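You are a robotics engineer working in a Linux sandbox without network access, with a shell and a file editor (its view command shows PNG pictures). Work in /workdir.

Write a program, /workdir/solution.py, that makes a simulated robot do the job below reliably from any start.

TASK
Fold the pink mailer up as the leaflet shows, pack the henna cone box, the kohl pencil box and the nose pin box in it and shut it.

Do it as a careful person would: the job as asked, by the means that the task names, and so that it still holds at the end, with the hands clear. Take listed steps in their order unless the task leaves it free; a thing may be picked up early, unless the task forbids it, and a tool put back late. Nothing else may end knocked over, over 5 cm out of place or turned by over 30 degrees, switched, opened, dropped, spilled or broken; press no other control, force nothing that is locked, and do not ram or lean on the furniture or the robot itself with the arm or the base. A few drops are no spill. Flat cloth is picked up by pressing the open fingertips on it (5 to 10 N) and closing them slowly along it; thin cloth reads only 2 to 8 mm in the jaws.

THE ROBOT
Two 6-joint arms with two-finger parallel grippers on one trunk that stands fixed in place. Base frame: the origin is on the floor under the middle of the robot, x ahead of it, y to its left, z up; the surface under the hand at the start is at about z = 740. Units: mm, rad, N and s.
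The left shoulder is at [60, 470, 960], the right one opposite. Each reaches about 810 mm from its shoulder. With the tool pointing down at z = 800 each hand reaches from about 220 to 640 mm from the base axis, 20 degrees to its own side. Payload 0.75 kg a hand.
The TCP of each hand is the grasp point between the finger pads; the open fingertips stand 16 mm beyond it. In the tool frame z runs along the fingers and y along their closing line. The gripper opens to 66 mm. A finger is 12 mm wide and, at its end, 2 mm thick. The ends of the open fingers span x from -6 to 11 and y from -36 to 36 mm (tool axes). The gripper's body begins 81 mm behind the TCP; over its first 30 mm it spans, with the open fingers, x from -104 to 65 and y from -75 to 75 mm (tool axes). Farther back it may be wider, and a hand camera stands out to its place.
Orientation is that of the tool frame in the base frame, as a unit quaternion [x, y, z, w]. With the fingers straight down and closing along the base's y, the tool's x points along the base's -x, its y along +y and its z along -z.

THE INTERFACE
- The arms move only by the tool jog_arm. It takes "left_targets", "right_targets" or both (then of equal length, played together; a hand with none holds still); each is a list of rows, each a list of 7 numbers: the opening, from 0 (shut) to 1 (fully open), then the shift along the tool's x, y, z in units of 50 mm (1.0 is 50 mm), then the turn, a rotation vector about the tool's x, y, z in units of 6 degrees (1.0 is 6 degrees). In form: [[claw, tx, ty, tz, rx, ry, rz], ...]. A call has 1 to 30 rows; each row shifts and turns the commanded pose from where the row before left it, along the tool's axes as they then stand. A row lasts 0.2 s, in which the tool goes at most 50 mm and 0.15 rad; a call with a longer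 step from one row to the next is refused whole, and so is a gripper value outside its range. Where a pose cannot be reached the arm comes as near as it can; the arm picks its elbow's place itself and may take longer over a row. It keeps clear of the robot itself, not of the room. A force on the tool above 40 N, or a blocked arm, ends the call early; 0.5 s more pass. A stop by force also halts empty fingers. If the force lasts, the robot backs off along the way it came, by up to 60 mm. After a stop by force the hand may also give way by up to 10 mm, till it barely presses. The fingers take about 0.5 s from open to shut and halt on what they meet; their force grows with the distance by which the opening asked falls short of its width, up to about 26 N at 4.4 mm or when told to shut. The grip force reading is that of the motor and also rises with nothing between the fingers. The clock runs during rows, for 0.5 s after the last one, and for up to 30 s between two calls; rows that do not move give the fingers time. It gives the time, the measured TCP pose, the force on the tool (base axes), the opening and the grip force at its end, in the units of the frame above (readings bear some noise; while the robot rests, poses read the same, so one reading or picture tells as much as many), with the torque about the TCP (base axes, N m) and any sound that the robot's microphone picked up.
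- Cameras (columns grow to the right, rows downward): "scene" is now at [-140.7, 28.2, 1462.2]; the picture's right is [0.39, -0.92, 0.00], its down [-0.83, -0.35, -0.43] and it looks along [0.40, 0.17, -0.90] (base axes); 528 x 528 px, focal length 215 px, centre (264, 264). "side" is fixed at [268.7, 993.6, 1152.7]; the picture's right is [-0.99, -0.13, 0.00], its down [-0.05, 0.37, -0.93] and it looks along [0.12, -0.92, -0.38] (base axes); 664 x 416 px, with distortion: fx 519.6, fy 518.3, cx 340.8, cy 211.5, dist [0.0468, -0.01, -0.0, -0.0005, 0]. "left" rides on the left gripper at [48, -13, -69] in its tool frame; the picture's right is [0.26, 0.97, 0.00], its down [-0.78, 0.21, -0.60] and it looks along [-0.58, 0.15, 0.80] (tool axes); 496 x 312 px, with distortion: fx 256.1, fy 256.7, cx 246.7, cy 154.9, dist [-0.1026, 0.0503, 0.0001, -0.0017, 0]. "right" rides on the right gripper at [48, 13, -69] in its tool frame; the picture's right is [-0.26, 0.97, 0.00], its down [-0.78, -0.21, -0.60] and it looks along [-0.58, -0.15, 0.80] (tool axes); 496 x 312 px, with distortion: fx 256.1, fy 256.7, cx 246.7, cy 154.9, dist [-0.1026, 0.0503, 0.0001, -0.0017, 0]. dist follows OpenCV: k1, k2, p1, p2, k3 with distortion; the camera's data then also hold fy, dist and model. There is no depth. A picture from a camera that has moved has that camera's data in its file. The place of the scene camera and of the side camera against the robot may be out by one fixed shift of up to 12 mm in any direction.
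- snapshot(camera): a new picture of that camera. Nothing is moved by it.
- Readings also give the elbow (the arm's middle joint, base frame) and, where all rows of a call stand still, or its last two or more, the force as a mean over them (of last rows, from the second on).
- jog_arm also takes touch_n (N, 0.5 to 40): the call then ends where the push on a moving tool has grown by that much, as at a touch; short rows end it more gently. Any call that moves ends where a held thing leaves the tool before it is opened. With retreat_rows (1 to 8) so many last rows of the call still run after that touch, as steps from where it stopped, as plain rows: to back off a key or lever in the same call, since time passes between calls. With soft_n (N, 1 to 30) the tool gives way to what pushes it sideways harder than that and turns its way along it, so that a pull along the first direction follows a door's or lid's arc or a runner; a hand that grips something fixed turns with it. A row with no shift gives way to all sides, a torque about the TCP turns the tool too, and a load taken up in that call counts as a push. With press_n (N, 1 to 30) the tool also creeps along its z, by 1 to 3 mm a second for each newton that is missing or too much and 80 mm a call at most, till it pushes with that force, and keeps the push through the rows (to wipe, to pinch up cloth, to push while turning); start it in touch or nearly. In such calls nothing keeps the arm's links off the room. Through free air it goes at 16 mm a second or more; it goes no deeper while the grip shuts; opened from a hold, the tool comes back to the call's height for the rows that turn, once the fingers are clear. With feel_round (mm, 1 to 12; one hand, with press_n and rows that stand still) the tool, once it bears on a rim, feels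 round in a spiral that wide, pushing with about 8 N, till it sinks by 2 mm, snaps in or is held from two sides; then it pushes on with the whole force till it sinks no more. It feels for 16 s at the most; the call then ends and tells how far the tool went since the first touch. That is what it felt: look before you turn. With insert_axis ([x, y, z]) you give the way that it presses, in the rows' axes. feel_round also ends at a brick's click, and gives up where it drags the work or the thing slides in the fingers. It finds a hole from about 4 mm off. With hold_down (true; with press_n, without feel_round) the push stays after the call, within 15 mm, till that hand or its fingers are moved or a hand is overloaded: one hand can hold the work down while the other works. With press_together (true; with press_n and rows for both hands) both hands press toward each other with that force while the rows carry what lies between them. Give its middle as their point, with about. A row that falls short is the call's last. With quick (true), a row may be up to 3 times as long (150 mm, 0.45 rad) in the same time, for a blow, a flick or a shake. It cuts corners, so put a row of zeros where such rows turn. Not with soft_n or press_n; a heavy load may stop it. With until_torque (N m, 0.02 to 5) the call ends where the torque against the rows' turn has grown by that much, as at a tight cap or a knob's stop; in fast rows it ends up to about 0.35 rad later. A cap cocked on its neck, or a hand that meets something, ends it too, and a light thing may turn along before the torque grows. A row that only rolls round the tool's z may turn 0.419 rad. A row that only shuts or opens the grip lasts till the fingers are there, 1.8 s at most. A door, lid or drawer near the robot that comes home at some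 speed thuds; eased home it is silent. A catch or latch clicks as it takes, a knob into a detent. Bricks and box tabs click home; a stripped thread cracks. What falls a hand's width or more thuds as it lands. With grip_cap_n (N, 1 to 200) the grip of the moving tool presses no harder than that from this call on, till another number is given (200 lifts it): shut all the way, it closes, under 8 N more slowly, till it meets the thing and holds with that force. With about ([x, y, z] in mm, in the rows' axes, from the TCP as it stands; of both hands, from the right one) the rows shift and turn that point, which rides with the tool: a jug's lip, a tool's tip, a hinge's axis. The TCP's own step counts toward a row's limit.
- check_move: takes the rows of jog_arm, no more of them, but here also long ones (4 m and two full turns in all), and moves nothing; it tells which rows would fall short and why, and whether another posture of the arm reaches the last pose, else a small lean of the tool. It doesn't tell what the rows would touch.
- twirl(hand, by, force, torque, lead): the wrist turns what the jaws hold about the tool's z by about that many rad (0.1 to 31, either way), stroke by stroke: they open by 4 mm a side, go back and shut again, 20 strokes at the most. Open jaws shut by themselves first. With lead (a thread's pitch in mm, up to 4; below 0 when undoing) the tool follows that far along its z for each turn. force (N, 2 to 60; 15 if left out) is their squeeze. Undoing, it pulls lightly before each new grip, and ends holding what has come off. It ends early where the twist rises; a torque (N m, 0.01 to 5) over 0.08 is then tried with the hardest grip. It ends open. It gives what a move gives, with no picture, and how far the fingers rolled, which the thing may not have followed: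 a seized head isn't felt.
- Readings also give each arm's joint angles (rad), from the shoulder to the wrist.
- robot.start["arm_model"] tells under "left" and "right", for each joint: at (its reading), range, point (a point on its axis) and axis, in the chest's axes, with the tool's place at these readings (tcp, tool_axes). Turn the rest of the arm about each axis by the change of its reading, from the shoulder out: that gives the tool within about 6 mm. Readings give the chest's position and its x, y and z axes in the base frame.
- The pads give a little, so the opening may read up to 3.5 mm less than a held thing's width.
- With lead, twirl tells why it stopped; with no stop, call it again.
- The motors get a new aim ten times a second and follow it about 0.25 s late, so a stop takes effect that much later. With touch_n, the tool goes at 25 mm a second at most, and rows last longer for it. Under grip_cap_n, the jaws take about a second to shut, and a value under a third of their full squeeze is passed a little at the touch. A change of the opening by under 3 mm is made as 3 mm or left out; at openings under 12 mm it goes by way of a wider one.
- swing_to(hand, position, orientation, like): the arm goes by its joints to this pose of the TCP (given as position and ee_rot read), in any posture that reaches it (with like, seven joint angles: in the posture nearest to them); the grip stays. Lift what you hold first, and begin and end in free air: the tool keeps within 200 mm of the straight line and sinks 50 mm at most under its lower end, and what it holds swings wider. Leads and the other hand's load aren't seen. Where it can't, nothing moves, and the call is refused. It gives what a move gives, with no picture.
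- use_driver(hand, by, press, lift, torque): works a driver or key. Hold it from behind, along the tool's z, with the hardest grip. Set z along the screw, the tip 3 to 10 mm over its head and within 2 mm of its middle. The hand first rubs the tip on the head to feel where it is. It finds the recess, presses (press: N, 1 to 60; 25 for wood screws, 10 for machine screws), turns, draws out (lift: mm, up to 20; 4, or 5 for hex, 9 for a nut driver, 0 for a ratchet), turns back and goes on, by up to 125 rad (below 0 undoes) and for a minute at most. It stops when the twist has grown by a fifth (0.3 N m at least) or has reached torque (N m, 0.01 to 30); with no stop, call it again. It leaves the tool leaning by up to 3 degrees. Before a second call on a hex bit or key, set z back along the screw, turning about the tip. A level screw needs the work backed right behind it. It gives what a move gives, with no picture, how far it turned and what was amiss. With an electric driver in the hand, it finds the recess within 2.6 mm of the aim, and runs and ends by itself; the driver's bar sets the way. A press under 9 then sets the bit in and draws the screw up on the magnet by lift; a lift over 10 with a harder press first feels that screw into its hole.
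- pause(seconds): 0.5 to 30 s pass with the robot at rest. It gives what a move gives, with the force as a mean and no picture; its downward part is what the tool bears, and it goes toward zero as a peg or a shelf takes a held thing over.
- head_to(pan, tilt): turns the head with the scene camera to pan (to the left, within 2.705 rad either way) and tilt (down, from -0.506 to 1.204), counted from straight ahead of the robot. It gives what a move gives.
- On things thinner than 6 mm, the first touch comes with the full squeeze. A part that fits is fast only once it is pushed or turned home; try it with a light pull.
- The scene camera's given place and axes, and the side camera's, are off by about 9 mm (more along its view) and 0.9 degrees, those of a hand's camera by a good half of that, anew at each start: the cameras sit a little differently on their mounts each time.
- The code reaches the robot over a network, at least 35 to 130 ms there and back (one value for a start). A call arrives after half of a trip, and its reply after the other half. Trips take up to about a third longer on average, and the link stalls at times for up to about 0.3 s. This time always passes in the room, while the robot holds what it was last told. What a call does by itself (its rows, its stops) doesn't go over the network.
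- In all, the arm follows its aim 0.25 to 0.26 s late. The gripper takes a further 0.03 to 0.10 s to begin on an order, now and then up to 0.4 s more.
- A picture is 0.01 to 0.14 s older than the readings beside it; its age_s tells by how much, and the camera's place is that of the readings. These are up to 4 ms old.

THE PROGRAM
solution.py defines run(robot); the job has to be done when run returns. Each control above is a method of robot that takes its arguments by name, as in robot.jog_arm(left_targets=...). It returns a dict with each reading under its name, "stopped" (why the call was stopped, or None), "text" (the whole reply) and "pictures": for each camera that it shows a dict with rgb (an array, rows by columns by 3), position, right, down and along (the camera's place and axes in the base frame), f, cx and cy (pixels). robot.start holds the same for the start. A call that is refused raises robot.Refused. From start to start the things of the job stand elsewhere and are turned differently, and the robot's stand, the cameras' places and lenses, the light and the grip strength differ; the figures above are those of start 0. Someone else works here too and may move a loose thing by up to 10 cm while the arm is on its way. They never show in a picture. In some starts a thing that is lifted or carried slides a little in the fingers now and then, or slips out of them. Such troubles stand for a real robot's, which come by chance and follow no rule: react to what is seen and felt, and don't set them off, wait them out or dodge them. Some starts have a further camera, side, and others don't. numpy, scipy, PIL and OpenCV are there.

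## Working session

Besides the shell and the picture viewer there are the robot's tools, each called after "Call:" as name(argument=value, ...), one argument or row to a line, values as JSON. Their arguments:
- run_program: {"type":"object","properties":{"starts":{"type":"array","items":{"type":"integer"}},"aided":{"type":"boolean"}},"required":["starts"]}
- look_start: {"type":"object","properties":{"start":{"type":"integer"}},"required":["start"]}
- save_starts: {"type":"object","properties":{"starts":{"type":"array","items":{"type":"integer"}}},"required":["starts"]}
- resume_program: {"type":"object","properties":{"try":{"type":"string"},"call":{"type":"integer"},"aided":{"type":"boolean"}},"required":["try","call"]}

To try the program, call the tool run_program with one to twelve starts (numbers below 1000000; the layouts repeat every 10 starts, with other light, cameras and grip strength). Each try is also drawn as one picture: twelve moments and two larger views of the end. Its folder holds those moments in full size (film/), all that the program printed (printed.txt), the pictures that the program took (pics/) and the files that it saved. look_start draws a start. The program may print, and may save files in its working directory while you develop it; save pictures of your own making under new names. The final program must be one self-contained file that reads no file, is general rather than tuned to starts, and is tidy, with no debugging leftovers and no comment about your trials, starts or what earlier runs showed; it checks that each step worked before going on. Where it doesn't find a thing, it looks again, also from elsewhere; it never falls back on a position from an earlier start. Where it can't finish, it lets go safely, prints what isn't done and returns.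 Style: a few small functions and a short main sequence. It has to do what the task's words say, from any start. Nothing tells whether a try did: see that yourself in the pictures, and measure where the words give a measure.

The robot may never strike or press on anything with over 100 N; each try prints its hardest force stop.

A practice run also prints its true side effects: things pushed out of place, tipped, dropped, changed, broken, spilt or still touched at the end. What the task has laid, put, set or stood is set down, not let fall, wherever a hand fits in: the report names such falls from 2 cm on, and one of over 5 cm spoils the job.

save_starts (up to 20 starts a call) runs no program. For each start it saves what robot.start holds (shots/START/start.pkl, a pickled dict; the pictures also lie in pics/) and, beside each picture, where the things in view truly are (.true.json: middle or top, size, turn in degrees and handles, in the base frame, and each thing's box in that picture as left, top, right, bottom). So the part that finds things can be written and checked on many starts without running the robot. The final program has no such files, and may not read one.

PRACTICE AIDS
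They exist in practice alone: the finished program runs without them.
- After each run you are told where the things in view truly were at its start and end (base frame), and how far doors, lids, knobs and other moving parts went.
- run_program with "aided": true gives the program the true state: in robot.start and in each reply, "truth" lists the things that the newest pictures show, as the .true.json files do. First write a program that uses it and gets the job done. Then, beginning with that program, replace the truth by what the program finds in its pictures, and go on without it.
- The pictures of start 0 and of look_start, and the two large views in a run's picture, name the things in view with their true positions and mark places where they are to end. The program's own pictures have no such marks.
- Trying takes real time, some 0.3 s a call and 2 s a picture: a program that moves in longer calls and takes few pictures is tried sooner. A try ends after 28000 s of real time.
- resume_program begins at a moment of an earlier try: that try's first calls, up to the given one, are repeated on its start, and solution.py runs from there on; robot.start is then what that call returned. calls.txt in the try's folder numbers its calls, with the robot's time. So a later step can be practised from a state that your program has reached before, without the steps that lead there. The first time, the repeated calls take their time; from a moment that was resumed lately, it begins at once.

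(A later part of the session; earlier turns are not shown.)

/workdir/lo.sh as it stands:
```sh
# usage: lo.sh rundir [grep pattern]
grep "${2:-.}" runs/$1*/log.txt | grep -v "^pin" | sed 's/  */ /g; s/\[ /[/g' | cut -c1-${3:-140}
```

Call:
run_program(
  starts=[30,31,42,33,34,35,36,37,38,39],
  aided=true,
)

```text
start 30: the program ran to its end; ended at 2027 s after 1244 calls; force stops 1, the hardest at 47 N; side effects: none; picture: runs/085_start30/film.png
truly, at the start (base frame, mm): pink mailer middle [354.0, 168.0, 741.0], turned -71.0 degrees; henna cone box middle [319.0, 473.0, 749.0], turned 151.0 degrees; pink mailer inside top [357.0, 169.0, 743.0], turned -71.0 degrees; kohl pencil box middle [429.0, -138.0, 748.0], turned -61.0 degrees; nose pin box middle [543.0, -104.0, 749.0], turned -55.0 degrees; pink mailer right inner wall middle [417.0, -21.0, 741.0], turned to 0.0 degrees (shut 90.0, open 0.0); pink mailer right wall top middle [406.0, 12.0, 741.0], turned to 0.0 degrees (shut 90.0, open 0.0); pink mailer right front ear middle [310.0, 27.0, 741.0], turned to -0.0 degrees (shut 90.0, open 0.0); pink mailer left lid wing middle [484.0, 328.0, 741.0], turned to 0.0 degrees (shut 90.0, open 0.0); pink mailer right outer wall middle [395.0, 45.0, 741.0], turned to -0.0 degrees (shut 90.0, open 0.0); pink mailer left back ear middle [397.0, 309.0, 741.0], turned to 0.0 degrees (shut 90.0, open 0.0); pink mailer lid middle [519.0, 224.0, 741.0], turned to -0.0 degrees (shut 90.0, open 0.0); pink mailer back wall middle [437.0, 196.0, 741.0], turned to -0.0 degrees (shut 90.0, open 0.0); pink mailer right back ear middle [474.0, 82.0, 741.0], turned to 0.0 degrees (shut 90.0, open 0.0); pink mailer tuck flap middle [597.0, 250.0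, 741.0], turned to -0.0 degrees (shut 90.0, open 0.0); pink mailer left outer wall middle [312.0, 291.0, 741.0], turned to -0.0 degrees (shut 90.0, open 0.0)
truly, at the end (base frame, mm): pink mailer middle [368.0, 18.0, 741.0], turned -89.0 degrees; henna cone box middle [365.0, 15.0, 768.0], turned -91.0 degrees; pink mailer inside top [372.0, 18.0, 743.0], turned -89.0 degrees; kohl pencil box middle [368.0, 17.0, 751.0], turned -89.0 degrees; nose pin box middle [370.0, 12.0, 786.0], turned -91.0 degrees; pink mailer right lid wing middle [434.0, -68.0, 864.0], turned to 91.4 degrees (shut 90.0, open 0.0); pink mailer left lid wing middle [433.0, 106.0, 864.0], turned to 88.6 degrees (shut 90.0, open 0.0); pink mailer left wall top middle [367.0, 113.0, 804.0], turned to 91.4 degrees (shut 90.0, open 0.0); scrap tray middle [373.0, -320.0, 751.0], turned -90.0 degrees; pink mailer right wall top middle [369.0, -77.0, 804.0], turned to 92.8 degrees (shut 90.0, open 0.0); pink mailer left outer wall middle [367.0, 116.0, 773.0], turned to 89.6 degrees (shut 90.0, open 0.0); pink mailer left front ear middle [335.0, 113.0, 772.0], turned to 89.5 degrees (shut 90.0, open 0.0); pink mailer right outer wall middle [369.0, -81.0, 773.0], turned to 89.6 degrees (shut 90.0, open 0.0); pink mailer left inner wall middle [367.0, 109.0, 773.0], turned to 88.0 degrees (shut 90.0, open 0.0); pink mailer right inner wall middle [369.0, -73.0, 773.0], turned to 86.5 degrees (shut 90.0, open 0.0); pink mailer left back ear middle [398.0, 113.0, 772.0], turned to 89.5 degrees (shut 90.0, open 0.0)
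truly, parts that move: pink mailer right inner wall turns from 90 (shut) to 0 (open) degrees: 0 at the start, -0.1 to 139 on the way, 86.5 at the end; pink mailer right wall top turns from 90 (shut) to 0 (open) degrees: 0 at the start, -0.7 to 94.4 on the way, 92.8 at the end; pink mailer right front ear turns from 90 (shut) to 0 (open) degrees: -0 at the start, -18.2 to 144.1 on the way, 89.5 at the end; pink mailer left lid wing turns from 90 (shut) to 0 (open) degrees: 0 at the start, 0 to 156.6 on the way, 88.6 at the end; pink mailer right outer wall turns from 90 (shut) to 0 (open) degrees: -0 at the start, -0 to 90.5 on the way, 89.6 at the end; pink mailer left back ear turns from 90 (shut) to 0 (open) degrees: 0 at the start, 0 to 155 on the way, 89.5 at the end; pink mailer lid turns from 90 (shut) to 0 (open) degrees: -0 at the start, -110.8 to 5.7 on the way, -31.2 at the end; pink mailer back wall turns from 90 (shut) to 0 (open) degrees: -0 at the start, -0 to 91.2 on the way, 89.8 at the end
Stopped: the left hand could not crease flap. Not done: shutting the lid.

start 31: the program ran to its end; ended at 1104 s after 681 calls; force stops 3, the hardest at 45 N; side effects: none; picture: runs/085_start31/film.png
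truly, at the start (base frame, mm): pink mailer middle [310.0, 72.0, 741.0], turned -54.0 degrees; henna cone box middle [597.0, 389.0, 749.0], turned 56.0 degrees; pink mailer inside top [313.0, 75.0, 743.0], turned -54.0 degrees; kohl pencil box middle [447.0, -253.0, 748.0], turned 32.0 degrees; nose pin box middle [592.0, -83.0, 749.0], turned -147.0 degrees; pink mailer left back ear middle [309.0, 220.0, 741.0], turned to 0.0 degrees (shut 90.0, open 0.0); pink mailer left lid wing middle [385.0, 265.0, 741.0], turned to 0.0 degrees (shut 90.0, open 0.0); pink mailer back wall middle [381.0, 125.0, 741.0], turned to -0.0 degrees (shut 90.0, open 0.0); pink mailer lid middle [450.0, 176.0, 741.0], turned to -0.0 degrees (shut 90.0, open 0.0); pink mailer left outer wall middle [233.0, 177.0, 741.0], turned to -0.0 degrees (shut 90.0, open 0.0); pink mailer right front ear middle [310.0, -76.0, 741.0], turned to -0.0 degrees (shut 90.0, open 0.0); pink mailer left wall top middle [212.0, 205.0, 741.0], turned to 0.0 degrees (shut 90.0, open 0.0); pink mailer left inner wall middle [192.0, 233.0, 741.0], turned to 0.0 degrees (shut 90.0, open 0.0); pink mailer tuck flap middle [517.0, 224.0, 741.0], turned to -0.0 degrees (shut 90.0, open 0.0); pink mailer front wall middle [239.0, 21.0, 741.0], turned to 0.0 degrees (shut 90.0, open 0.0); pink mailer right outer wall middle [386.0, -32.0, 741.0], turned to -0.0 degrees (shut 90.0, open 0.0)
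truly, at the end (base frame, mm): pink mailer middle [369.0, 5.0, 742.0], turned -90.0 degrees; henna cone box middle [597.0, 389.0, 749.0], turned 56.0 degrees; pink mailer inside top [373.0, 5.0, 743.0], turned -90.0 degrees; kohl pencil box middle [271.0, -325.0, 748.0], turned 90.0 degrees; nose pin box middle [557.0, -262.0, 749.0], turned -179.0 degrees; pink mailer right front ear middle [332.0, -93.0, 775.0], turned to 82.9 degrees (shut 90.0, open 0.0); pink mailer left inner wall middle [370.0, 154.0, 812.0], turned to 65.4 degrees (shut 90.0, open 0.0); pink mailer right back ear middle [432.0, -89.0, 780.0], turned to 92.3 degrees (shut 90.0, open 0.0); pink mailer left front ear middle [333.0, 102.0, 775.0], turned to 85.5 degrees (shut 90.0, open 0.0); pink mailer left back ear middle [432.0, 98.0, 780.0], turned to 93.8 degrees (shut 90.0, open 0.0); pink mailer left wall top middle [370.0, 158.0, 780.0], turned to 1.1 degrees (shut 90.0, open 0.0); pink mailer right outer wall middle [369.0, -125.0, 742.0], turned to -0.0 degrees (shut 90.0, open 0.0); pink mailer left outer wall middle [370.0, 129.0, 760.0], turned to 35.4 degrees (shut 90.0, open 0.0); pink mailer front wall middle [308.0, 5.0, 772.0], turned to 80.5 degrees (shut 90.0, open 0.0); pink mailer right lid wing middle [514.0, -105.0, 820.0], turned to 0.1 degrees (shut 90.0, open 0.0); pink mailer right wall top middle [369.0, -160.0, 742.0], turned to 0.1 degrees (shut 90.0, open 0.0)
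truly, parts that move: pink mailer left back ear turns from 90 (shut) to 0 (open) degrees: 0 at the start, 0 to 160.6 on the way, 93.8 at the end; pink mailer left lid wing turns from 90 (shut) to 0 (open) degrees: 0 at the start, 0 to 0.1 on the way, 0.1 at the end; pink mailer back wall turns from 90 (shut) to 0 (open) degrees: -0 at the start, -0 to 87.9 on the way, 41.3 at the end; pink mailer lid turns from 90 (shut) to 0 (open) degrees: -0 at the start, -0.1 to -0 on the way, -0 at the end; pink mailer left outer wall turns from 90 (shut) to 0 (open) degrees: -0 at the start, -0 to 67.1 on the way, 35.4 at the end; pink mailer right front ear turns from 90 (shut) to 0 (open) degrees: -0 at the start, -14.9 to 145.1 on the way, 82.9 at the end; pink mailer left wall top turns from 90 (shut) to 0 (open) degrees: 0 at the start, 0 to 14.4 on the way, 1.1 at the end; pink mailer left inner wall turns from 90 (shut) to 0 (open) degrees: 0 at the start, -0.1 to 113.2 on the way, 65.4 at the end
Stopped: the left side wall does not close. Not done: folding the back and side walls, folding the wings, packing the boxes, shutting the lid.

start 42: the program ran to its end; ended at 1876 s after 1154 calls; force stops 1, the hardest at 40 N; side effects: none; picture: runs/085_start42/film.png
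truly, at the start (base frame, mm): pink mailer middle [353.0, 43.0, 741.0], turned -121.0 degrees; henna cone box middle [608.0, 468.0, 749.0], turned -180.0 degrees; pink mailer inside top [356.0, 41.0, 743.0], turned -121.0 degrees; kohl pencil box middle [442.0, -181.0, 751.0], turned 23.0 degrees; nose pin box middle [610.0, -107.0, 751.0], turned -59.0 degrees; pink mailer right back ear middle [366.0, -105.0, 741.0], turned to -0.0 degrees (shut 90.0, open 0.0); pink mailer right outer wall middle [287.0, -69.0, 741.0], turned to -0.0 degrees (shut 90.0, open 0.0); pink mailer right wall top middle [269.0, -99.0, 741.0], turned to -0.0 degrees (shut 90.0, open 0.0); pink mailer left front ear middle [339.0, 190.0, 741.0], turned to -0.0 degrees (shut 90.0, open 0.0); pink mailer left outer wall middle [419.0, 155.0, 741.0], turned to -0.0 degrees (shut 90.0, open 0.0); pink mailer left wall top middle [437.0, 185.0, 741.0], turned to 0.0 degrees (shut 90.0, open 0.0); pink mailer right inner wall middle [251.0, -129.0, 741.0], turned to -0.0 degrees (shut 90.0, open 0.0); pink mailer back wall middle [429.0, -2.0, 741.0], turned to -0.0 degrees (shut 90.0, open 0.0); pink mailer right lid wing middle [447.0, -141.0, 741.0], turned to -0.0 degrees (shut 90.0, open 0.0); pink mailer left inner wall middle [454.0, 214.0, 741.0], turned to 0.0 degrees (shut 90.0, open 0.0); pink mailer right front ear middle [217.0, -16.0, 741.0], turned to -0.0 degrees (shut 90.0, open 0.0)
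truly, at the end (base frame, mm): pink mailer middle [377.0, 23.0, 741.0], turned -89.0 degrees; henna cone box middle [376.0, 22.0, 768.0], turned -92.0 degrees; pink mailer inside top [381.0, 23.0, 743.0], turned -89.0 degrees; kohl pencil box middle [376.0, 15.0, 751.0], turned -89.0 degrees; nose pin box middle [377.0, 21.0, 786.0], turned -87.0 degrees; pink mailer left lid wing middle [440.0, 110.0, 864.0], turned to 91.1 degrees (shut 90.0, open 0.0); pink mailer right lid wing middle [442.0, -63.0, 864.0], turned to 90.1 degrees (shut 90.0, open 0.0); pink mailer left wall top middle [376.0, 118.0, 804.0], turned to 92.5 degrees (shut 90.0, open 0.0); pink mailer right wall top middle [379.0, -73.0, 804.0], turned to 92.7 degrees (shut 90.0, open 0.0); scrap tray middle [423.0, -320.0, 751.0], turned -90.0 degrees; pink mailer left outer wall middle [376.0, 121.0, 773.0], turned to 89.6 degrees (shut 90.0, open 0.0); pink mailer left front ear middle [344.0, 117.0, 772.0], turned to 89.5 degrees (shut 90.0, open 0.0); pink mailer left inner wall middle [376.0, 114.0, 773.0], turned to 86.8 degrees (shut 90.0, open 0.0); pink mailer left back ear middle [408.0, 118.0, 772.0], turned to 89.6 degrees (shut 90.0, open 0.0); pink mailer right outer wall middle [379.0, -76.0, 773.0], turned to 89.6 degrees (shut 90.0, open 0.0); pink mailer right inner wall middle [379.0, -69.0, 773.0], turned to 86.6 degrees (shut 90.0, open 0.0)
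truly, parts that move: pink mailer right back ear turns from 90 (shut) to 0 (open) degrees: -0 at the start, -0 to 153.6 on the way, 89.5 at the end; pink mailer right outer wall turns from 90 (shut) to 0 (open) degrees: -0 at the start, -0 to 90.7 on the way, 89.6 at the end; pink mailer right wall top turns from 90 (shut) to 0 (open) degrees: -0 at the start, -3.4 to 94.9 on the way, 92.7 at the end; pink mailer left front ear turns from 90 (shut) to 0 (open) degrees: -0 at the start, -14.7 to 141.7 on the way, 89.5 at the end; pink mailer left outer wall turns from 90 (shut) to 0 (open) degrees: -0 at the start, -0 to 92.5 on the way, 89.6 at the end; pink mailer left wall top turns from 90 (shut) to 0 (open) degrees: 0 at the start, -1.5 to 94.4 on the way, 92.5 at the end; pink mailer right inner wall turns from 90 (shut) to 0 (open) degrees: -0 at the start, -3 to 117.3 on the way, 86.6 at the end; pink mailer back wall turns from 90 (shut) to 0 (open) degrees: -0 at the start, -0 to 91.1 on the way, 89.5 at the end
Stopped: the left hand could not crease flap. Not done: shutting the lid.

start 33: the program ran to its end; ended at 661 s after 401 calls; force stops 1, the hardest at 40 N; side effects: none; picture: runs/085_start33/film.png
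truly, at the start (base frame, mm): pink mailer middle [340.0, -124.0, 741.0], turned -73.0 degrees; henna cone box middle [592.0, 347.0, 749.0], turned 103.0 degrees; pink mailer inside top [344.0, -123.0, 743.0], turned -73.0 degrees; kohl pencil box middle [602.0, -350.0, 748.0], turned -88.0 degrees; nose pin box middle [503.0, -296.0, 749.0], turned 0.0 degrees; pink mailer left back ear middle [386.0, 16.0, 741.0], turned to 0.0 degrees (shut 90.0, open 0.0); pink mailer right wall top middle [389.0, -281.0, 741.0], turned to 0.0 degrees (shut 90.0, open 0.0); pink mailer right inner wall middle [400.0, -314.0, 741.0], turned to 0.0 degrees (shut 90.0, open 0.0); pink mailer left outer wall middle [301.0, 0.0, 741.0], turned to -0.0 degrees (shut 90.0, open 0.0); pink mailer right front ear middle [293.0, -264.0, 741.0], turned to -0.0 degrees (shut 90.0, open 0.0); pink mailer right outer wall middle [379.0, -248.0, 741.0], turned to -0.0 degrees (shut 90.0, open 0.0); pink mailer left wall top middle [290.0, 33.0, 741.0], turned to 0.0 degrees (shut 90.0, open 0.0); pink mailer left inner wall middle [280.0, 66.0, 741.0], turned to 0.0 degrees (shut 90.0, open 0.0); pink mailer left lid wing middle [473.0, 34.0, 741.0], turned to 0.0 degrees (shut 90.0, open 0.0); pink mailer right back ear middle [459.0, -212.0, 741.0], turned to 0.0 degrees (shut 90.0, open 0.0); pink mailer left front ear middle [221.0, -36.0, 741.0], turned to -0.0 degrees (shut 90.0, open 0.0)
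truly, at the end (base frame, mm): pink mailer middle [361.0, 17.0, 742.0], turned -92.0 degrees; henna cone box middle [592.0, 347.0, 749.0], turned 103.0 degrees; pink mailer inside top [365.0, 17.0, 743.0], turned -92.0 degrees; kohl pencil box middle [602.0, -350.0, 748.0], turned -88.0 degrees; nose pin box middle [325.0, -414.0, 749.0], turned -4.0 degrees; pink mailer left back ear middle [452.0, 124.0, 762.0], turned to 53.7 degrees (shut 90.0, open 0.0); pink mailer right back ear middle [443.0, -106.0, 742.0], turned to 1.4 degrees (shut 90.0, open 0.0); pink mailer back wall middle [449.0, 14.0, 741.0], turned to -0.0 degrees (shut 90.0, open 0.0); pink mailer right outer wall middle [356.0, -112.0, 742.0], turned to 0.6 degrees (shut 90.0, open 0.0); pink mailer right front ear middle [293.0, -100.0, 771.0], turned to -2.2 degrees (shut 90.0, open 0.0); pink mailer front wall middle [298.0, 20.0, 772.0], turned to 77.9 degrees (shut 90.0, open 0.0); pink mailer left lid wing middle [540.0, 121.0, 742.0], turned to 0.0 degrees (shut 90.0, open 0.0); pink mailer left front ear middle [327.0, 117.0, 776.0], turned to 82.9 degrees (shut 90.0, open 0.0); pink mailer right wall top middle [355.0, -147.0, 742.0], turned to 0.2 degrees (shut 90.0, open 0.0); pink mailer left outer wall middle [366.0, 147.0, 742.0], turned to 0.2 degrees (shut 90.0, open 0.0); pink mailer right lid wing middle [532.0, -99.0, 742.0], turned to 1.3 degrees (shut 90.0, open 0.0)
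truly, parts that move: pink mailer left back ear turns from 90 (shut) to 0 (open) degrees: 0 at the start, -0.1 to 94.9 on the way, 53.7 at the end; pink mailer right wall top turns from 90 (shut) to 0 (open) degrees: 0 at the start, 0 to 0.2 on the way, 0.2 at the end; pink mailer right inner wall turns from 90 (shut) to 0 (open) degrees: 0 at the start, 0 to 0 on the way, 0 at the end; pink mailer left outer wall turns from 90 (shut) to 0 (open) degrees: -0 at the start, -0 to 0.2 on the way, 0.2 at the end; pink mailer right front ear turns from 90 (shut) to 0 (open) degrees: -0 at the start, -15.3 to -0 on the way, -2.2 at the end; pink mailer right outer wall turns from 90 (shut) to 0 (open) degrees: -0 at the start, -0 to 1.9 on the way, 0.6 at the end; pink mailer left wall top turns from 90 (shut) to 0 (open) degrees: 0 at the start, 0 to 0.2 on the way, -0 at the end; pink mailer left inner wall turns from 90 (shut) to 0 (open) degrees: 0 at the start, -0.2 to 0 on the way, -0.2 at the end
Stopped: the left hand could not fold back ear. Not done: folding the front wall and the ears, folding the back and side walls, folding the wings, packing the boxes, shutting the lid.

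start 34: the program ran to its end; ended at 1852 s after 1138 calls; force stops 2, the hardest at 40 N; side effects: none; picture: runs/085_start34/film.png
truly, at the start (base frame, mm): pink mailer middle [342.0, 54.0, 741.0], turned -75.0 degrees; henna cone box middle [564.0, 334.0, 749.0], turned -67.0 degrees; pink mailer inside top [345.0, 55.0, 743.0], turned -75.0 degrees; kohl pencil box middle [605.0, -302.0, 748.0], turned -153.0 degrees; nose pin box middle [474.0, -277.0, 749.0], turned -56.0 degrees; pink mailer right wall top middle [383.0, -105.0, 741.0], turned to 0.0 degrees (shut 90.0, open 0.0); pink mailer right inner wall middle [392.0, -138.0, 741.0], turned to 0.0 degrees (shut 90.0, open 0.0); pink mailer right front ear middle [288.0, -84.0, 741.0], turned to -0.0 degrees (shut 90.0, open 0.0); pink mailer right outer wall middle [374.0, -72.0, 741.0], turned to -0.0 degrees (shut 90.0, open 0.0); pink mailer right back ear middle [456.0, -40.0, 741.0], turned to 0.0 degrees (shut 90.0, open 0.0); pink mailer front wall middle [257.0, 32.0, 741.0], turned to 0.0 degrees (shut 90.0, open 0.0); pink mailer back wall middle [427.0, 76.0, 741.0], turned to -0.0 degrees (shut 90.0, open 0.0); pink mailer left front ear middle [227.0, 149.0, 741.0], turned to -0.0 degrees (shut 90.0, open 0.0); pink mailer left outer wall middle [309.0, 180.0, 741.0], turned to -0.0 degrees (shut 90.0, open 0.0); pink mailer right lid wing middle [539.0, -8.0, 741.0], turned to 0.0 degrees (shut 90.0, open 0.0); pink mailer left wall top middle [300.0, 214.0, 741.0], turned to 0.0 degrees (shut 90.0, open 0.0)
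truly, at the end (base frame, mm): pink mailer left wall top middle [372.0, 115.0, 804.0], turned to 91.2 degrees (shut 90.0, open 0.0); pink mailer right wall top middle [371.0, -75.0, 804.0], turned to 93.7 degrees (shut 90.0, open 0.0); pink mailer left outer wall middle [372.0, 119.0, 773.0], turned to 89.6 degrees (shut 90.0, open 0.0); pink mailer left lid wing middle [373.0, 107.0, 779.0], turned to 91.2 degrees (shut 90.0, open 0.0); pink mailer left inner wall middle [372.0, 112.0, 773.0], turned to 88.2 degrees (shut 90.0, open 0.0); pink mailer right outer wall middle [371.0, -78.0, 773.0], turned to 89.6 degrees (shut 90.0, open 0.0); pink mailer right lid wing middle [372.0, -67.0, 779.0], turned to 90.0 degrees (shut 90.0, open 0.0); pink mailer right inner wall middle [371.0, -71.0, 773.0], turned to 85.7 degrees (shut 90.0, open 0.0); pink mailer lid middle [372.0, 20.0, 802.0], turned to 91.3 degrees (shut 90.0, open 0.0); scrap tray middle [373.0, -470.0, 751.0], turned -90.0 degrees; pink mailer front wall middle [314.0, 21.0, 773.0], turned to 89.3 degrees (shut 90.0, open 0.0); pink mailer tuck flap middle [317.0, 21.0, 772.0], turned to 88.3 degrees (shut 90.0, open 0.0); pink mailer back wall middle [427.0, 20.0, 773.0], turned to 91.1 degrees (shut 90.0, open 0.0); pierced copper dome middle [493.0, -500.0, 769.0], turned 90.0 degrees; clay guard ring middle [493.0, -600.0, 749.0], turned 90.0 degrees
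truly, parts that move: pink mailer right wall top turns from 90 (shut) to 0 (open) degrees: 0 at the start, 0 to 95.1 on the way, 93.7 at the end; pink mailer right inner wall turns from 90 (shut) to 0 (open) degrees: 0 at the start, 0 to 137.3 on the way, 85.7 at the end; pink mailer right front ear turns from 90 (shut) to 0 (open) degrees: -0 at the start, -14.9 to 147.1 on the way, 89.5 at the end; pink mailer right outer wall turns from 90 (shut) to 0 (open) degrees: -0 at the start, -0 to 90.5 on the way, 89.6 at the end; pink mailer right back ear turns from 90 (shut) to 0 (open) degrees: 0 at the start, 0 to 159 on the way, 89.5 at the end; pink mailer front wall turns from 90 (shut) to 0 (open) degrees: 0 at the start, 0 to 142.1 on the way, 89.3 at the end; pink mailer back wall turns from 90 (shut) to 0 (open) degrees: -0 at the start, -0 to 91.2 on the way, 91.1 at the end; pink mailer left front ear turns from 90 (shut) to 0 (open) degrees: -0 at the start, -14.9 to 146.9 on the way, 89.5 at the end
The mailer is folded, packed and shut.

start 35: the program ran to its end; ended at 1121 s after 695 calls; force stops 2, the hardest at 40 N; side effects: none; picture: runs/085_start35/film.png
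truly, at the start (base frame, mm): pink mailer middle [317.0, 130.0, 741.0], turned -60.0 degrees; henna cone box middle [349.0, 485.0, 749.0], turned 52.0 degrees; pink mailer inside top [321.0, 132.0, 743.0], turned -60.0 degrees; kohl pencil box middle [323.0, -151.0, 748.0], turned 146.0 degrees; nose pin box middle [515.0, -154.0, 749.0], turned -10.0 degrees; pink mailer right front ear middle [302.0, -18.0, 741.0], turned to -0.0 degrees (shut 90.0, open 0.0); pink mailer right wall top middle [399.0, -13.0, 741.0], turned to 0.0 degrees (shut 90.0, open 0.0); pink mailer right inner wall middle [416.0, -43.0, 741.0], turned to 0.0 degrees (shut 90.0, open 0.0); pink mailer right outer wall middle [382.0, 17.0, 741.0], turned to -0.0 degrees (shut 90.0, open 0.0); pink mailer right back ear middle [452.0, 69.0, 741.0], turned to 0.0 degrees (shut 90.0, open 0.0); pink mailer front wall middle [241.0, 86.0, 741.0], turned to 0.0 degrees (shut 90.0, open 0.0); pink mailer left back ear middle [333.0, 277.0, 741.0], turned to 0.0 degrees (shut 90.0, open 0.0); pink mailer back wall middle [394.0, 174.0, 741.0], turned to -0.0 degrees (shut 90.0, open 0.0); pink mailer left lid wing middle [414.0, 312.0, 741.0], turned to 0.0 degrees (shut 90.0, open 0.0); pink mailer right lid wing middle [524.0, 121.0, 741.0], turned to 0.0 degrees (shut 90.0, open 0.0); pink mailer left outer wall middle [252.0, 242.0, 741.0], turned to -0.0 degrees (shut 90.0, open 0.0)
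truly, at the end (base frame, mm): pink mailer middle [355.0, 8.0, 741.0], turned -89.0 degrees; henna cone box middle [349.0, 485.0, 749.0], turned 52.0 degrees; pink mailer inside top [359.0, 8.0, 743.0], turned -89.0 degrees; kohl pencil box middle [267.0, -327.0, 748.0], turned 90.0 degrees; nose pin box middle [518.0, -270.0, 749.0], turned 176.0 degrees; pink mailer left wall top middle [353.0, 103.0, 805.0], turned to 88.7 degrees (shut 90.0, open 0.0); pink mailer right inner wall middle [357.0, -99.0, 804.0], turned to 63.6 degrees (shut 90.0, open 0.0); pink mailer left inner wall middle [353.0, 99.0, 774.0], turned to 90.6 degrees (shut 90.0, open 0.0); pink mailer left outer wall middle [353.0, 106.0, 773.0], turned to 89.6 degrees (shut 90.0, open 0.0); pink mailer left front ear middle [321.0, 102.0, 772.0], turned to 89.5 degrees (shut 90.0, open 0.0); pink mailer right wall top middle [358.0, -130.0, 794.0], turned to 53.1 degrees (shut 90.0, open 0.0); pink mailer left lid wing middle [452.0, 120.0, 839.0], turned to 0.4 degrees (shut 90.0, open 0.0); pink mailer right lid wing middle [457.0, -100.0, 839.0], turned to 0.4 degrees (shut 90.0, open 0.0); pink mailer right back ear middle [389.0, -87.0, 772.0], turned to 88.8 degrees (shut 90.0, open 0.0); pink mailer right outer wall middle [358.0, -111.0, 766.0], turned to 50.7 degrees (shut 90.0, open 0.0); pink mailer lid middle [455.0, 10.0, 838.0], turned to -52.3 degrees (shut 90.0, open 0.0)
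truly, parts that move: pink mailer right front ear turns from 90 (shut) to 0 (open) degrees: -0 at the start, -13.3 to 147.3 on the way, 86.2 at the end; pink mailer right wall top turns from 90 (shut) to 0 (open) degrees: 0 at the start, 0 to 100.1 on the way, 53.1 at the end; pink mailer right inner wall turns from 90 (shut) to 0 (open) degrees: 0 at the start, 0 to 117.2 on the way, 63.6 at the end; pink mailer right outer wall turns from 90 (shut) to 0 (open) degrees: -0 at the start, -0 to 90.3 on the way, 50.7 at the end; pink mailer right back ear turns from 90 (shut) to 0 (open) degrees: 0 at the start, 0 to 153.7 on the way, 88.8 at the end; pink mailer front wall turns from 90 (shut) to 0 (open) degrees: 0 at the start, 0 to 141.3 on the way, 89.5 at the end; pink mailer left back ear turns from 90 (shut) to 0 (open) degrees: 0 at the start, 0 to 154.9 on the way, 89.8 at the end; pink mailer back wall turns from 90 (shut) to 0 (open) degrees: -0 at the start, -0 to 90.7 on the way, 90.3 at the end
Stopped: the right side wall does not close. Not done: folding the back and side walls, folding the wings, packing the boxes, shutting the lid.

start 36: the program ran to its end; ended at 2462 s after 1469 calls; force stops 0; side effects: none; picture: runs/085_start36/film.png
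truly, at the start (base frame, mm): pink mailer middle [330.0, 42.0, 741.0], turned -94.0 degrees; henna cone box middle [614.0, 385.0, 749.0], turned -178.0 degrees; pink mailer inside top [334.0, 42.0, 743.0], turned -94.0 degrees; kohl pencil box middle [559.0, -178.0, 748.0], turned -93.0 degrees; nose pin box middle [668.0, -114.0, 749.0], turned 90.0 degrees; pink mailer right outer wall middle [322.0, -87.0, 741.0], turned to -0.0 degrees (shut 90.0, open 0.0); pink mailer right wall top middle [320.0, -122.0, 741.0], turned to 0.0 degrees (shut 90.0, open 0.0); pink mailer left outer wall middle [339.0, 172.0, 741.0], turned to -0.0 degrees (shut 90.0, open 0.0); pink mailer left wall top middle [341.0, 207.0, 741.0], turned to 0.0 degrees (shut 90.0, open 0.0); pink mailer left back ear middle [424.0, 157.0, 741.0], turned to 0.0 degrees (shut 90.0, open 0.0); pink mailer left inner wall middle [343.0, 241.0, 741.0], turned to 0.0 degrees (shut 90.0, open 0.0); pink mailer right back ear middle [409.0, -83.0, 741.0], turned to 0.0 degrees (shut 90.0, open 0.0); pink mailer right inner wall middle [317.0, -156.0, 741.0], turned to 0.0 degrees (shut 90.0, open 0.0); pink mailer right front ear middle [236.0, -72.0, 741.0], turned to -0.0 degrees (shut 90.0, open 0.0); pink mailer left front ear middle [252.0, 168.0, 741.0], turned to -0.0 degrees (shut 90.0, open 0.0); pink mailer left lid wing middle [512.0, 141.0, 741.0], turned to 0.0 degrees (shut 90.0, open 0.0)
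truly, at the end (base frame, mm): pink mailer left wall top middle [394.0, 115.0, 804.0], turned to 90.9 degrees (shut 90.0, open 0.0); pink mailer right wall top middle [393.0, -75.0, 805.0], turned to 89.9 degrees (shut 90.0, open 0.0); scrap tray middle [423.0, -320.0, 751.0], turned -90.0 degrees; pink mailer left outer wall middle [394.0, 119.0, 773.0], turned to 89.6 degrees (shut 90.0, open 0.0); pink mailer right outer wall middle [393.0, -78.0, 773.0], turned to 89.6 degrees (shut 90.0, open 0.0); pink mailer left lid wing middle [395.0, 107.0, 779.0], turned to 90.0 degrees (shut 90.0, open 0.0); pink mailer left inner wall middle [394.0, 112.0, 773.0], turned to 88.4 degrees (shut 90.0, open 0.0); pink mailer right lid wing middle [394.0, -67.0, 779.0], turned to 90.0 degrees (shut 90.0, open 0.0); pink mailer right inner wall middle [393.0, -71.0, 774.0], turned to 89.4 degrees (shut 90.0, open 0.0); pierced copper dome middle [542.0, -350.0, 769.0], turned 90.0 degrees; pink mailer lid middle [394.0, 20.0, 802.0], turned to 91.3 degrees (shut 90.0, open 0.0); pink mailer front wall middle [337.0, 21.0, 773.0], turned to 89.3 degrees (shut 90.0, open 0.0); pink mailer tuck flap middle [340.0, 21.0, 772.0], turned to 88.3 degrees (shut 90.0, open 0.0); pink mailer back wall middle [449.0, 20.0, 773.0], turned to 91.1 degrees (shut 90.0, open 0.0); clay guard ring middle [543.0, -450.0, 749.0], turned 90.0 degrees; incense burner middle [423.0, -550.0, 771.0], turned -90.0 degrees
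truly, parts that move: pink mailer right outer wall turns from 90 (shut) to 0 (open) degrees: -0 at the start, -0 to 90.5 on the way, 89.6 at the end; pink mailer right wall top turns from 90 (shut) to 0 (open) degrees: 0 at the start, 0 to 93 on the way, 89.9 at the end; pink mailer left outer wall turns from 90 (shut) to 0 (open) degrees: -0 at the start, -0 to 93.2 on the way, 89.6 at the end; pink mailer left wall top turns from 90 (shut) to 0 (open) degrees: 0 at the start, 0 to 94.3 on the way, 90.9 at the end; pink mailer left back ear turns from 90 (shut) to 0 (open) degrees: 0 at the start, 0 to 154.4 on the way, 89.5 at the end; pink mailer left inner wall turns from 90 (shut) to 0 (open) degrees: 0 at the start, 0 to 135.6 on the way, 88.4 at the end; pink mailer right back ear turns from 90 (shut) to 0 (open) degrees: 0 at the start, 0 to 159 on the way, 89.5 at the end; pink mailer right inner wall turns from 90 (shut) to 0 (open) degrees: 0 at the start, 0 to 137.4 on the way, 89.4 at the end
The mailer is folded, packed and shut.

start 37: the program ran to its end; ended at 1966 s after 1162 calls; force stops 0; side effects: none; picture: runs/085_start37/film.png
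truly, at the start (base frame, mm): pink mailer middle [291.0, 118.0, 741.0], turned -97.0 degrees; henna cone box middle [363.0, 471.0, 749.0], turned -127.0 degrees; pink mailer inside top [295.0, 117.0, 743.0], turned -97.0 degrees; kohl pencil box middle [346.0, -159.0, 748.0], turned -115.0 degrees; nose pin box middle [580.0, -182.0, 749.0], turned -66.0 degrees; pink mailer right back ear middle [363.0, -12.0, 741.0], turned to 0.0 degrees (shut 90.0, open 0.0); pink mailer right inner wall middle [267.0, -80.0, 741.0], turned to 0.0 degrees (shut 90.0, open 0.0); pink mailer right wall top middle [271.0, -46.0, 741.0], turned to 0.0 degrees (shut 90.0, open 0.0); pink mailer right outer wall middle [275.0, -11.0, 741.0], turned to -0.0 degrees (shut 90.0, open 0.0); pink mailer right lid wing middle [451.0, -13.0, 741.0], turned to 0.0 degrees (shut 90.0, open 0.0); pink mailer right front ear middle [191.0, 9.0, 741.0], turned to -0.0 degrees (shut 90.0, open 0.0); pink mailer back wall middle [379.0, 107.0, 741.0], turned to -0.0 degrees (shut 90.0, open 0.0); pink mailer left back ear middle [392.0, 226.0, 741.0], turned to 0.0 degrees (shut 90.0, open 0.0); pink mailer left outer wall middle [307.0, 247.0, 741.0], turned to -0.0 degrees (shut 90.0, open 0.0); pink mailer left wall top middle [311.0, 281.0, 741.0], turned to 0.0 degrees (shut 90.0, open 0.0); pink mailer lid middle [464.0, 97.0, 741.0], turned to -0.0 degrees (shut 90.0, open 0.0)
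truly, at the end (base frame, mm): pink mailer middle [367.0, 17.0, 741.0], turned -90.0 degrees; henna cone box middle [364.0, 20.0, 768.0], turned -92.0 degrees; pink mailer inside top [371.0, 17.0, 743.0], turned -90.0 degrees; nose pin box middle [367.0, 15.0, 786.0], turned -89.0 degrees; pink mailer left lid wing middle [434.0, 104.0, 864.0], turned to 88.8 degrees (shut 90.0, open 0.0); pink mailer right lid wing middle [433.0, -71.0, 864.0], turned to 88.7 degrees (shut 90.0, open 0.0); scrap tray middle [373.0, -320.0, 751.0], turned -90.0 degrees; pink mailer left wall top middle [368.0, 112.0, 804.0], turned to 92.1 degrees (shut 90.0, open 0.0); pink mailer right wall top middle [366.0, -79.0, 804.0], turned to 93.5 degrees (shut 90.0, open 0.0); pink mailer left outer wall middle [368.0, 115.0, 773.0], turned to 89.6 degrees (shut 90.0, open 0.0); pink mailer left front ear middle [336.0, 112.0, 772.0], turned to 89.5 degrees (shut 90.0, open 0.0); pink mailer right outer wall middle [366.0, -82.0, 773.0], turned to 89.6 degrees (shut 90.0, open 0.0); pink mailer left inner wall middle [368.0, 108.0, 773.0], turned to 87.2 degrees (shut 90.0, open 0.0); pink mailer right inner wall middle [366.0, -75.0, 773.0], turned to 85.8 degrees (shut 90.0, open 0.0); pink mailer left back ear middle [400.0, 111.0, 772.0], turned to 89.5 degrees (shut 90.0, open 0.0); pink mailer right back ear middle [398.0, -79.0, 772.0], turned to 89.5 degrees (shut 90.0, open 0.0)
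truly, parts that move: pink mailer right back ear turns from 90 (shut) to 0 (open) degrees: 0 at the start, -0.1 to 158.6 on the way, 89.5 at the end; pink mailer right inner wall turns from 90 (shut) to 0 (open) degrees: 0 at the start, 0 to 139 on the way, 85.8 at the end; pink mailer right wall top turns from 90 (shut) to 0 (open) degrees: 0 at the start, -3.1 to 95.1 on the way, 93.5 at the end; pink mailer right outer wall turns from 90 (shut) to 0 (open) degrees: -0 at the start, -0 to 90.5 on the way, 89.6 at the end; pink mailer right lid wing turns from 90 (shut) to 0 (open) degrees: 0 at the start, 0 to 156 on the way, 88.7 at the end; pink mailer right front ear turns from 90 (shut) to 0 (open) degrees: -0 at the start, -13.5 to 144.2 on the way, 89.5 at the end; pink mailer back wall turns from 90 (shut) to 0 (open) degrees: -0 at the start, -0 to 91 on the way, 89.6 at the end; pink mailer left back ear turns from 90 (shut) to 0 (open) degrees: 0 at the start, 0 to 162.7 on the way, 89.5 at the end
Stopped: the left hand could not crease flap. Not done: shutting the lid.

start 38: the program ran to its end; ended at 486 s after 311 calls; force stops 0; side effects: none; picture: runs/085_start38/film.png
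truly, at the start (base frame, mm): pink mailer middle [354.0, 17.0, 741.0], turned -116.0 degrees; henna cone box middle [606.0, 277.0, 749.0], turned -106.0 degrees; pink mailer inside top [358.0, 15.0, 743.0], turned -116.0 degrees; kohl pencil box middle [584.0, -280.0, 748.0], turned -86.0 degrees; nose pin box middle [356.0, -233.0, 749.0], turned -170.0 degrees; pink mailer left outer wall middle [412.0, 134.0, 741.0], turned to -0.0 degrees (shut 90.0, open 0.0); pink mailer left wall top middle [427.0, 165.0, 741.0], turned to 0.0 degrees (shut 90.0, open 0.0); pink mailer left front ear middle [329.0, 163.0, 741.0], turned to -0.0 degrees (shut 90.0, open 0.0); pink mailer left inner wall middle [442.0, 196.0, 741.0], turned to 0.0 degrees (shut 90.0, open 0.0); pink mailer left back ear middle [485.0, 86.0, 741.0], turned to 0.0 degrees (shut 90.0, open 0.0); pink mailer front wall middle [275.0, 56.0, 741.0], turned to 0.0 degrees (shut 90.0, open 0.0); pink mailer back wall middle [433.0, -22.0, 741.0], turned to -0.0 degrees (shut 90.0, open 0.0); pink mailer left lid wing middle [560.0, 39.0, 741.0], turned to 0.0 degrees (shut 90.0, open 0.0); pink mailer lid middle [511.0, -60.0, 741.0], turned to -0.0 degrees (shut 90.0, open 0.0); pink mailer right back ear middle [379.0, -129.0, 741.0], turned to 0.0 degrees (shut 90.0, open 0.0); pink mailer right inner wall middle [266.0, -162.0, 741.0], turned to 0.0 degrees (shut 90.0, open 0.0)
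truly, at the end (base frame, mm): pink mailer middle [366.0, 6.0, 742.0], turned -92.0 degrees; henna cone box middle [606.0, 277.0, 749.0], turned -106.0 degrees; pink mailer inside top [370.0, 6.0, 743.0], turned -92.0 degrees; kohl pencil box middle [584.0, -280.0, 748.0], turned -86.0 degrees; nose pin box middle [358.0, -325.0, 749.0], turned -180.0 degrees; pink mailer back wall middle [454.0, 2.0, 742.0], turned to -0.0 degrees (shut 90.0, open 0.0); pink mailer front wall middle [279.0, 10.0, 742.0], turned to 0.0 degrees (shut 90.0, open 0.0); pink mailer right back ear middle [448.0, -118.0, 742.0], turned to 0.1 degrees (shut 90.0, open 0.0); pink mailer left front ear middle [285.0, 129.0, 742.0], turned to 0.0 degrees (shut 90.0, open 0.0); pink mailer right outer wall middle [361.0, -124.0, 742.0], turned to 0.0 degrees (shut 90.0, open 0.0); pink mailer lid middle [541.0, -1.0, 742.0], turned to 0.0 degrees (shut 90.0, open 0.0); pink mailer left outer wall middle [372.0, 136.0, 742.0], turned to 0.1 degrees (shut 90.0, open 0.0); pink mailer right lid wing middle [536.0, -112.0, 742.0], turned to 0.1 degrees (shut 90.0, open 0.0); pink mailer right wall top middle [359.0, -159.0, 742.0], turned to 0.0 degrees (shut 90.0, open 0.0); pink mailer right front ear middle [275.0, -110.0, 742.0], turned to 0.0 degrees (shut 90.0, open 0.0); pink mailer left back ear middle [458.0, 122.0, 742.0], turned to 0.0 degrees (shut 90.0, open 0.0)
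truly, parts that move: pink mailer left outer wall turns from 90 (shut) to 0 (open) degrees: -0 at the start, -0 to 0.1 on the way, 0.1 at the end; pink mailer left wall top turns from 90 (shut) to 0 (open) degrees: 0 at the start, 0 to 0.2 on the way, 0.2 at the end; pink mailer left front ear turns from 90 (shut) to 0 (open) degrees: -0 at the start, -0 to -0 on the way, 0 at the end; pink mailer left inner wall turns from 90 (shut) to 0 (open) degrees: 0 at the start, 0 to 0 on the way, -0 at the end; pink mailer left back ear turns from 90 (shut) to 0 (open) degrees: 0 at the start, 0 to 0 on the way, 0 at the end; pink mailer front wall turns from 90 (shut) to 0 (open) degrees: 0 at the start, 0 to 14.2 on the way, 0 at the end; pink mailer back wall turns from 90 (shut) to 0 (open) degrees: -0 at the start, -0 to -0 on the way, -0 at the end; pink mailer left lid wing turns from 90 (shut) to 0 (open) degrees: 0 at the start, 0 to 0 on the way, 0 at the end
Stopped: a panel could not be lifted. Not done: folding the front wall and the ears, folding the back and side walls, folding the wings, packing the boxes, shutting the lid.

start 39: the program ran to its end; ended at 2425 s after 1460 calls; force stops 0; side effects: none; picture: runs/085_start39/film.png
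truly, at the start (base frame, mm): pink mailer middle [297.0, 85.0, 741.0], turned -77.0 degrees; henna cone box middle [440.0, 471.0, 749.0], turned -11.0 degrees; pink mailer inside top [301.0, 86.0, 743.0], turned -77.0 degrees; kohl pencil box middle [581.0, -69.0, 748.0], turned 104.0 degrees; nose pin box middle [451.0, -139.0, 749.0], turned -161.0 degrees; pink mailer right outer wall middle [326.0, -42.0, 741.0], turned to -0.0 degrees (shut 90.0, open 0.0); pink mailer left back ear middle [355.0, 221.0, 741.0], turned to 0.0 degrees (shut 90.0, open 0.0); pink mailer right wall top middle [334.0, -76.0, 741.0], turned to 0.0 degrees (shut 90.0, open 0.0); pink mailer right inner wall middle [341.0, -109.0, 741.0], turned to 0.0 degrees (shut 90.0, open 0.0); pink mailer right back ear middle [408.0, -13.0, 741.0], turned to 0.0 degrees (shut 90.0, open 0.0); pink mailer left lid wing middle [444.0, 231.0, 741.0], turned to 0.0 degrees (shut 90.0, open 0.0); pink mailer left wall top middle [261.0, 246.0, 741.0], turned to 0.0 degrees (shut 90.0, open 0.0); pink mailer left outer wall middle [269.0, 212.0, 741.0], turned to -0.0 degrees (shut 90.0, open 0.0); pink mailer left inner wall middle [253.0, 279.0, 741.0], turned to 0.0 degrees (shut 90.0, open 0.0); pink mailer right front ear middle [239.0, -51.0, 741.0], turned to -0.0 degrees (shut 90.0, open 0.0); pink mailer right lid wing middle [492.0, 16.0, 741.0], turned to 0.0 degrees (shut 90.0, open 0.0)
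truly, at the end (base frame, mm): scrap tray middle [373.0, -320.0, 751.0], turned -90.0 degrees; pink mailer right wall top middle [373.0, -77.0, 805.0], turned to 79.7 degrees (shut 90.0, open 0.0); pink mailer left wall top middle [372.0, 113.0, 804.0], turned to 91.0 degrees (shut 90.0, open 0.0); pink mailer right outer wall middle [373.0, -81.0, 773.0], turned to 89.6 degrees (shut 90.0, open 0.0); pink mailer left outer wall middle [372.0, 116.0, 773.0], turned to 89.6 degrees (shut 90.0, open 0.0); pink mailer left lid wing middle [373.0, 105.0, 779.0], turned to 89.0 degrees (shut 90.0, open 0.0); pink mailer right lid wing middle [374.0, -69.0, 779.0], turned to 89.9 degrees (shut 90.0, open 0.0); pink mailer right inner wall middle [373.0, -74.0, 775.0], turned to 99.5 degrees (shut 90.0, open 0.0); pink mailer left inner wall middle [372.0, 109.0, 773.0], turned to 88.4 degrees (shut 90.0, open 0.0); pierced copper dome middle [493.0, -350.0, 769.0], turned 90.0 degrees; pink mailer lid middle [373.0, 18.0, 802.0], turned to 91.2 degrees (shut 90.0, open 0.0); pink mailer front wall middle [316.0, 18.0, 773.0], turned to 89.2 degrees (shut 90.0, open 0.0); pink mailer tuck flap middle [319.0, 18.0, 772.0], turned to 88.4 degrees (shut 90.0, open 0.0); clay guard ring middle [493.0, -450.0, 749.0], turned 90.0 degrees; pink mailer back wall middle [429.0, 18.0, 773.0], turned to 91.2 degrees (shut 90.0, open 0.0); incense burner middle [373.0, -550.0, 771.0], turned -90.0 degrees
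truly, parts that move: pink mailer right outer wall turns from 90 (shut) to 0 (open) degrees: -0 at the start, -0 to 90.5 on the way, 89.6 at the end; pink mailer left back ear turns from 90 (shut) to 0 (open) degrees: 0 at the start, 0 to 167.6 on the way, 90 at the end; pink mailer right wall top turns from 90 (shut) to 0 (open) degrees: 0 at the start, -3.1 to 82.8 on the way, 79.7 at the end; pink mailer right inner wall turns from 90 (shut) to 0 (open) degrees: 0 at the start, 0 to 135.4 on the way, 99.5 at the end; pink mailer right back ear turns from 90 (shut) to 0 (open) degrees: 0 at the start, 0 to 157.4 on the way, 89.5 at the end; pink mailer left lid wing turns from 90 (shut) to 0 (open) degrees: 0 at the start, 0 to 156.2 on the way, 89 at the end; pink mailer left wall top turns from 90 (shut) to 0 (open) degrees: 0 at the start, 0 to 94 on the way, 91 at the end; pink mailer left outer wall turns from 90 (shut) to 0 (open) degrees: -0 at the start, -1.3 to 91.3 on the way, 89.6 at the end
The mailer is folded, packed and shut.
```

```bash
cd /workdir; cp job.py job_085.py; cp core.py core_085.py; for s in 30 42 37 34 36 39; do echo "== $s"; sh lo.sh 085_start$s . 170 | sed -n '/== pack/,/== crease_flap\|^Stopped/p' | grep -v "^ at\|^felt"; done
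```

```text
== 30
[27] == pack [361. 28. 0.6] F [3 -3 1] [3 3 0] gap 66 66
top 92.5 [-6.5 -94.3 70.4] [1.9 -0.4 25.1]
top [-6.7 -95.1 70.2] [1.8 1.2 22.8]
meas 78 lid -55 None
top 92.5 [-7.1 -94.2 70.7] [1.7 1.2 25.3]
top [-6.8 -94.6 70.7] [1. 1.9 26.1]
meas 81 lid -17 None
[28] == raise_lid [367.7 20. 0.8] Lt=92 F [4 -3 0] [0 1 -2] gap 0 66
top 92.5 [-5.4 -96.4 69. ] [3.5 1.6 25.4]
top 91.0 [-7.6 -93.2 71.2] [1.6 2.5 25.5]
[29] over [368.1 18.7 0.1] lid=-43 F [-1 3 1] [2 1 26] gap 7 66
top [-7.3 -93.1 71.3] [2.1 2.1 25. ]
meas 86 flap 0 None
top 92.5 [-6.4 -95.9 68.7] [2.3 0.1 25. ]
top 91.0 [-6.6 -91.6 71.9] [2.8 3.3 27.1]
[30] over [368.1 21.7 -0.5] front=90 F [-2 4 3] [2 3 28] gap 6 66
top [-7.2 -92. 71.5] [2.1 3.1 27.5]
meas 91 flap 0 None
top 92.5 [-6.6 -94.4 70.5] [2.1 0.9 28.7]
[31] over [367.7 17.6 0.7] F [-2 4 2] [1 2 27] gap 6 66
top [-7. -95.1 70.4] [1. 1.5 27.6]
meas 94 flap 0 None
Stopped: the left hand could not crease flap. Not done: shutting the lid.
== 42
[27] == pack [371.6 22.7 0.3] F [4 -4 1] [3 3 0] gap 66 66
top 92.5 [-4.7 -91.6 70.1] [2.1 2.2 20.6]
top [-5.6 -91.2 69.4] [1.7 3.3 19.7]
meas 74 lid -17 None
[28] == raise_lid [373. 23. 0.] F [3 -2 1] [-1 0 -3] gap 0 66
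top 92.5 [-4.1 -93.4 68.7] [2.8 -0.5 21.4]
[29] over [379.5 26.5 0.7] lid=-35 F [-2 4 2] [2 1 0] gap 6 66
top [-15. -100.5 44.6] [2. 1.3 1.1]
meas 77 flap 0 None
top 92.5 [-4.5 -92.7 69.9] [1.7 1.5 21.4]
[30] over [376.7 21.1 0.2] lid=-41 F [-3 5 2] [2 3 23] gap 6 66
top [-4.5 -92.7 69.9] [1.8 2.1 23.2]
meas 80 flap 0 None
top 92.5 [-5.2 -92.4 69.8] [2.7 2.7 20.2]
[31] over [377.3 22.6 0.9] F [-4 6 1] [1 3 23] gap 6 66
top [-5.6 -92.6 69.5] [2.5 2.8 23.7]
meas 83 flap -1 None
Stopped: the left hand could not crease flap. Not done: shutting the lid.
== 37
[27] == pack [367. 21.6 0. ] F [4 -3 0] [4 3 2] gap 66 66
top 92.5 [-2.3 -92.3 71. ] [1.8 2.7 23.5]
top [-3.6 -92.6 69.6] [3.1 2.7 21. ]
meas 74 lid -19 None
[28] == raise_lid [364. 17. 1.2] Rt=95 F [4 -2 0] [0 -1 -4] gap 0 66
top 92.5 [-2.3 -92.8 71. ] [3.8 3.2 25.3]
[29] over [364.8 20.7 -0.4] Rt=93 lid=-43 F [-4 6 2] [3 3 26] gap 6 66
top [-2.3 -92.8 71. ] [3. 3.5 25.4]
meas 77 flap 0 None
top 92.5 [-4.2 -93.5 70.7] [1.5 2.8 24.8]
[30] over [365.4 20.5 0.3] F [-3 5 2] [2 2 25] gap 7 66
top [-5. -93.7 70.3] [1.2 2.2 24.4]
meas 80 flap 0 None
top 92.5 [-6.6 -90.9 70.5] [2.3 2.5 23.5]
top 94.0 [-2.7 -96. 69.2] [2.5 2.1 23.2]
top 92.5 [-2.6 -93.3 71. ] [3.8 2.6 23.6]
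[31] over [367.1 16.7 -0.5] F [-2 4 2] [3 3 24] gap 8 66
top [-2.6 -93.3 71. ] [2.8 3.4 24.3]
meas 87 flap -1 None
Stopped: the left hand could not crease flap. Not done: shutting the lid.
== 34
[27] == pack [370. 19. 0.] F [3 -3 1] [4 2 0] gap 66 66
top 92.5 [-5.2 -90.7 71.8] [0.7 0.6 23. ]
top 94.0 [-4.1 -92.6 71.7] [0.5 1.9 25.1]
top [-4.1 -92.6 71.7] [0.5 1.1 24.5]
meas 75 lid -14 -14.1
[28] == raise_lid [370. 22.3 0. ] lid=-14 F [4 -3 1] [0 0 -2] gap 0 66
top 92.5 [-2.1 -91.9 71.7] [1.7 1.1 23.4]
slip 5
slip 3
[29] over [371.5 22.7 -0.8] flap=111 Rt=95 Ri=85 lid=-41 F [-3 3 4] [-1 3 28] gap 7 66
top [-3.7 -92.3 71.4] [-1.4 3. 26.7]
meas 78 flap 70 63.9
[30] == crease_flap [371.6 22.7 -0.9] flap=64 F [0 0 -2] [1 1 -3] gap 28 66
== 36
[31] == pack [380.4 19.3 0.9] F [3 -1 -1] [4 4 2] gap 66 66
top 92.5 [-5.1 -94.2 69.9] [-0.1 0.2 22.3]
top [-5.4 -94.3 69.8] [1.5 0.2 23.6]
meas 104 lid -13 None
[32] == raise_lid [382. 21.7 0. ] Li=88 F [5 -2 0] [0 0 -3] gap 0 66
top 92.5 [-3.7 -93.9 70.8] [2. 1.1 22.5]
slip 3
slip 3
[33] over [394.7 20. -2.2] flap=110 lid=-39 back=91 F [3 3 10] [-1 -1 24] gap 7 66
top [-5.2 -94.9 69.2] [-1.9 -2.1 24.4]
meas 107 flap 82 63.0
[34] == crease_flap [395. 20.4 -2.4] flap=63 F [0 0 -3] [0 0 -3] gap 28 66
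== 39
[33] == pack [372. 16.3 0. ] F [4 -3 1] [4 5 1] gap 66 66
top 92.5 [-2.7 -96.5 68.5] [-0.5 -0.1 24. ]
top 91.0 [-1.3 -95.3 68.9] [3.1 0.5 23. ]
top [-1.3 -95.3 68.9] [2.9 0.5 23.2]
meas 100 lid -14 None
[34] == raise_lid [372.4 18. 0.3] F [4 -4 0] [1 0 -2] gap 0 66
top 92.5 [-1.5 -96. 68.8] [2.7 2.6 24.9]
top 91.0 [-3.1 -93.2 70.2] [2.4 -2.8 26.5]
slip 5
[35] over [373.3 18.1 -0.1] flap=114 lid=-43 back=91 F [2 1 9] [1 -2 26] gap 6 66
top [-2.5 -94.1 68.7] [0.6 -1.2 26.4]
meas 105 flap 60 None
[36] == crease_flap [373. 18.7 0. ] F [-1 0 -3] [-1 -1 -3] gap 28 66
```

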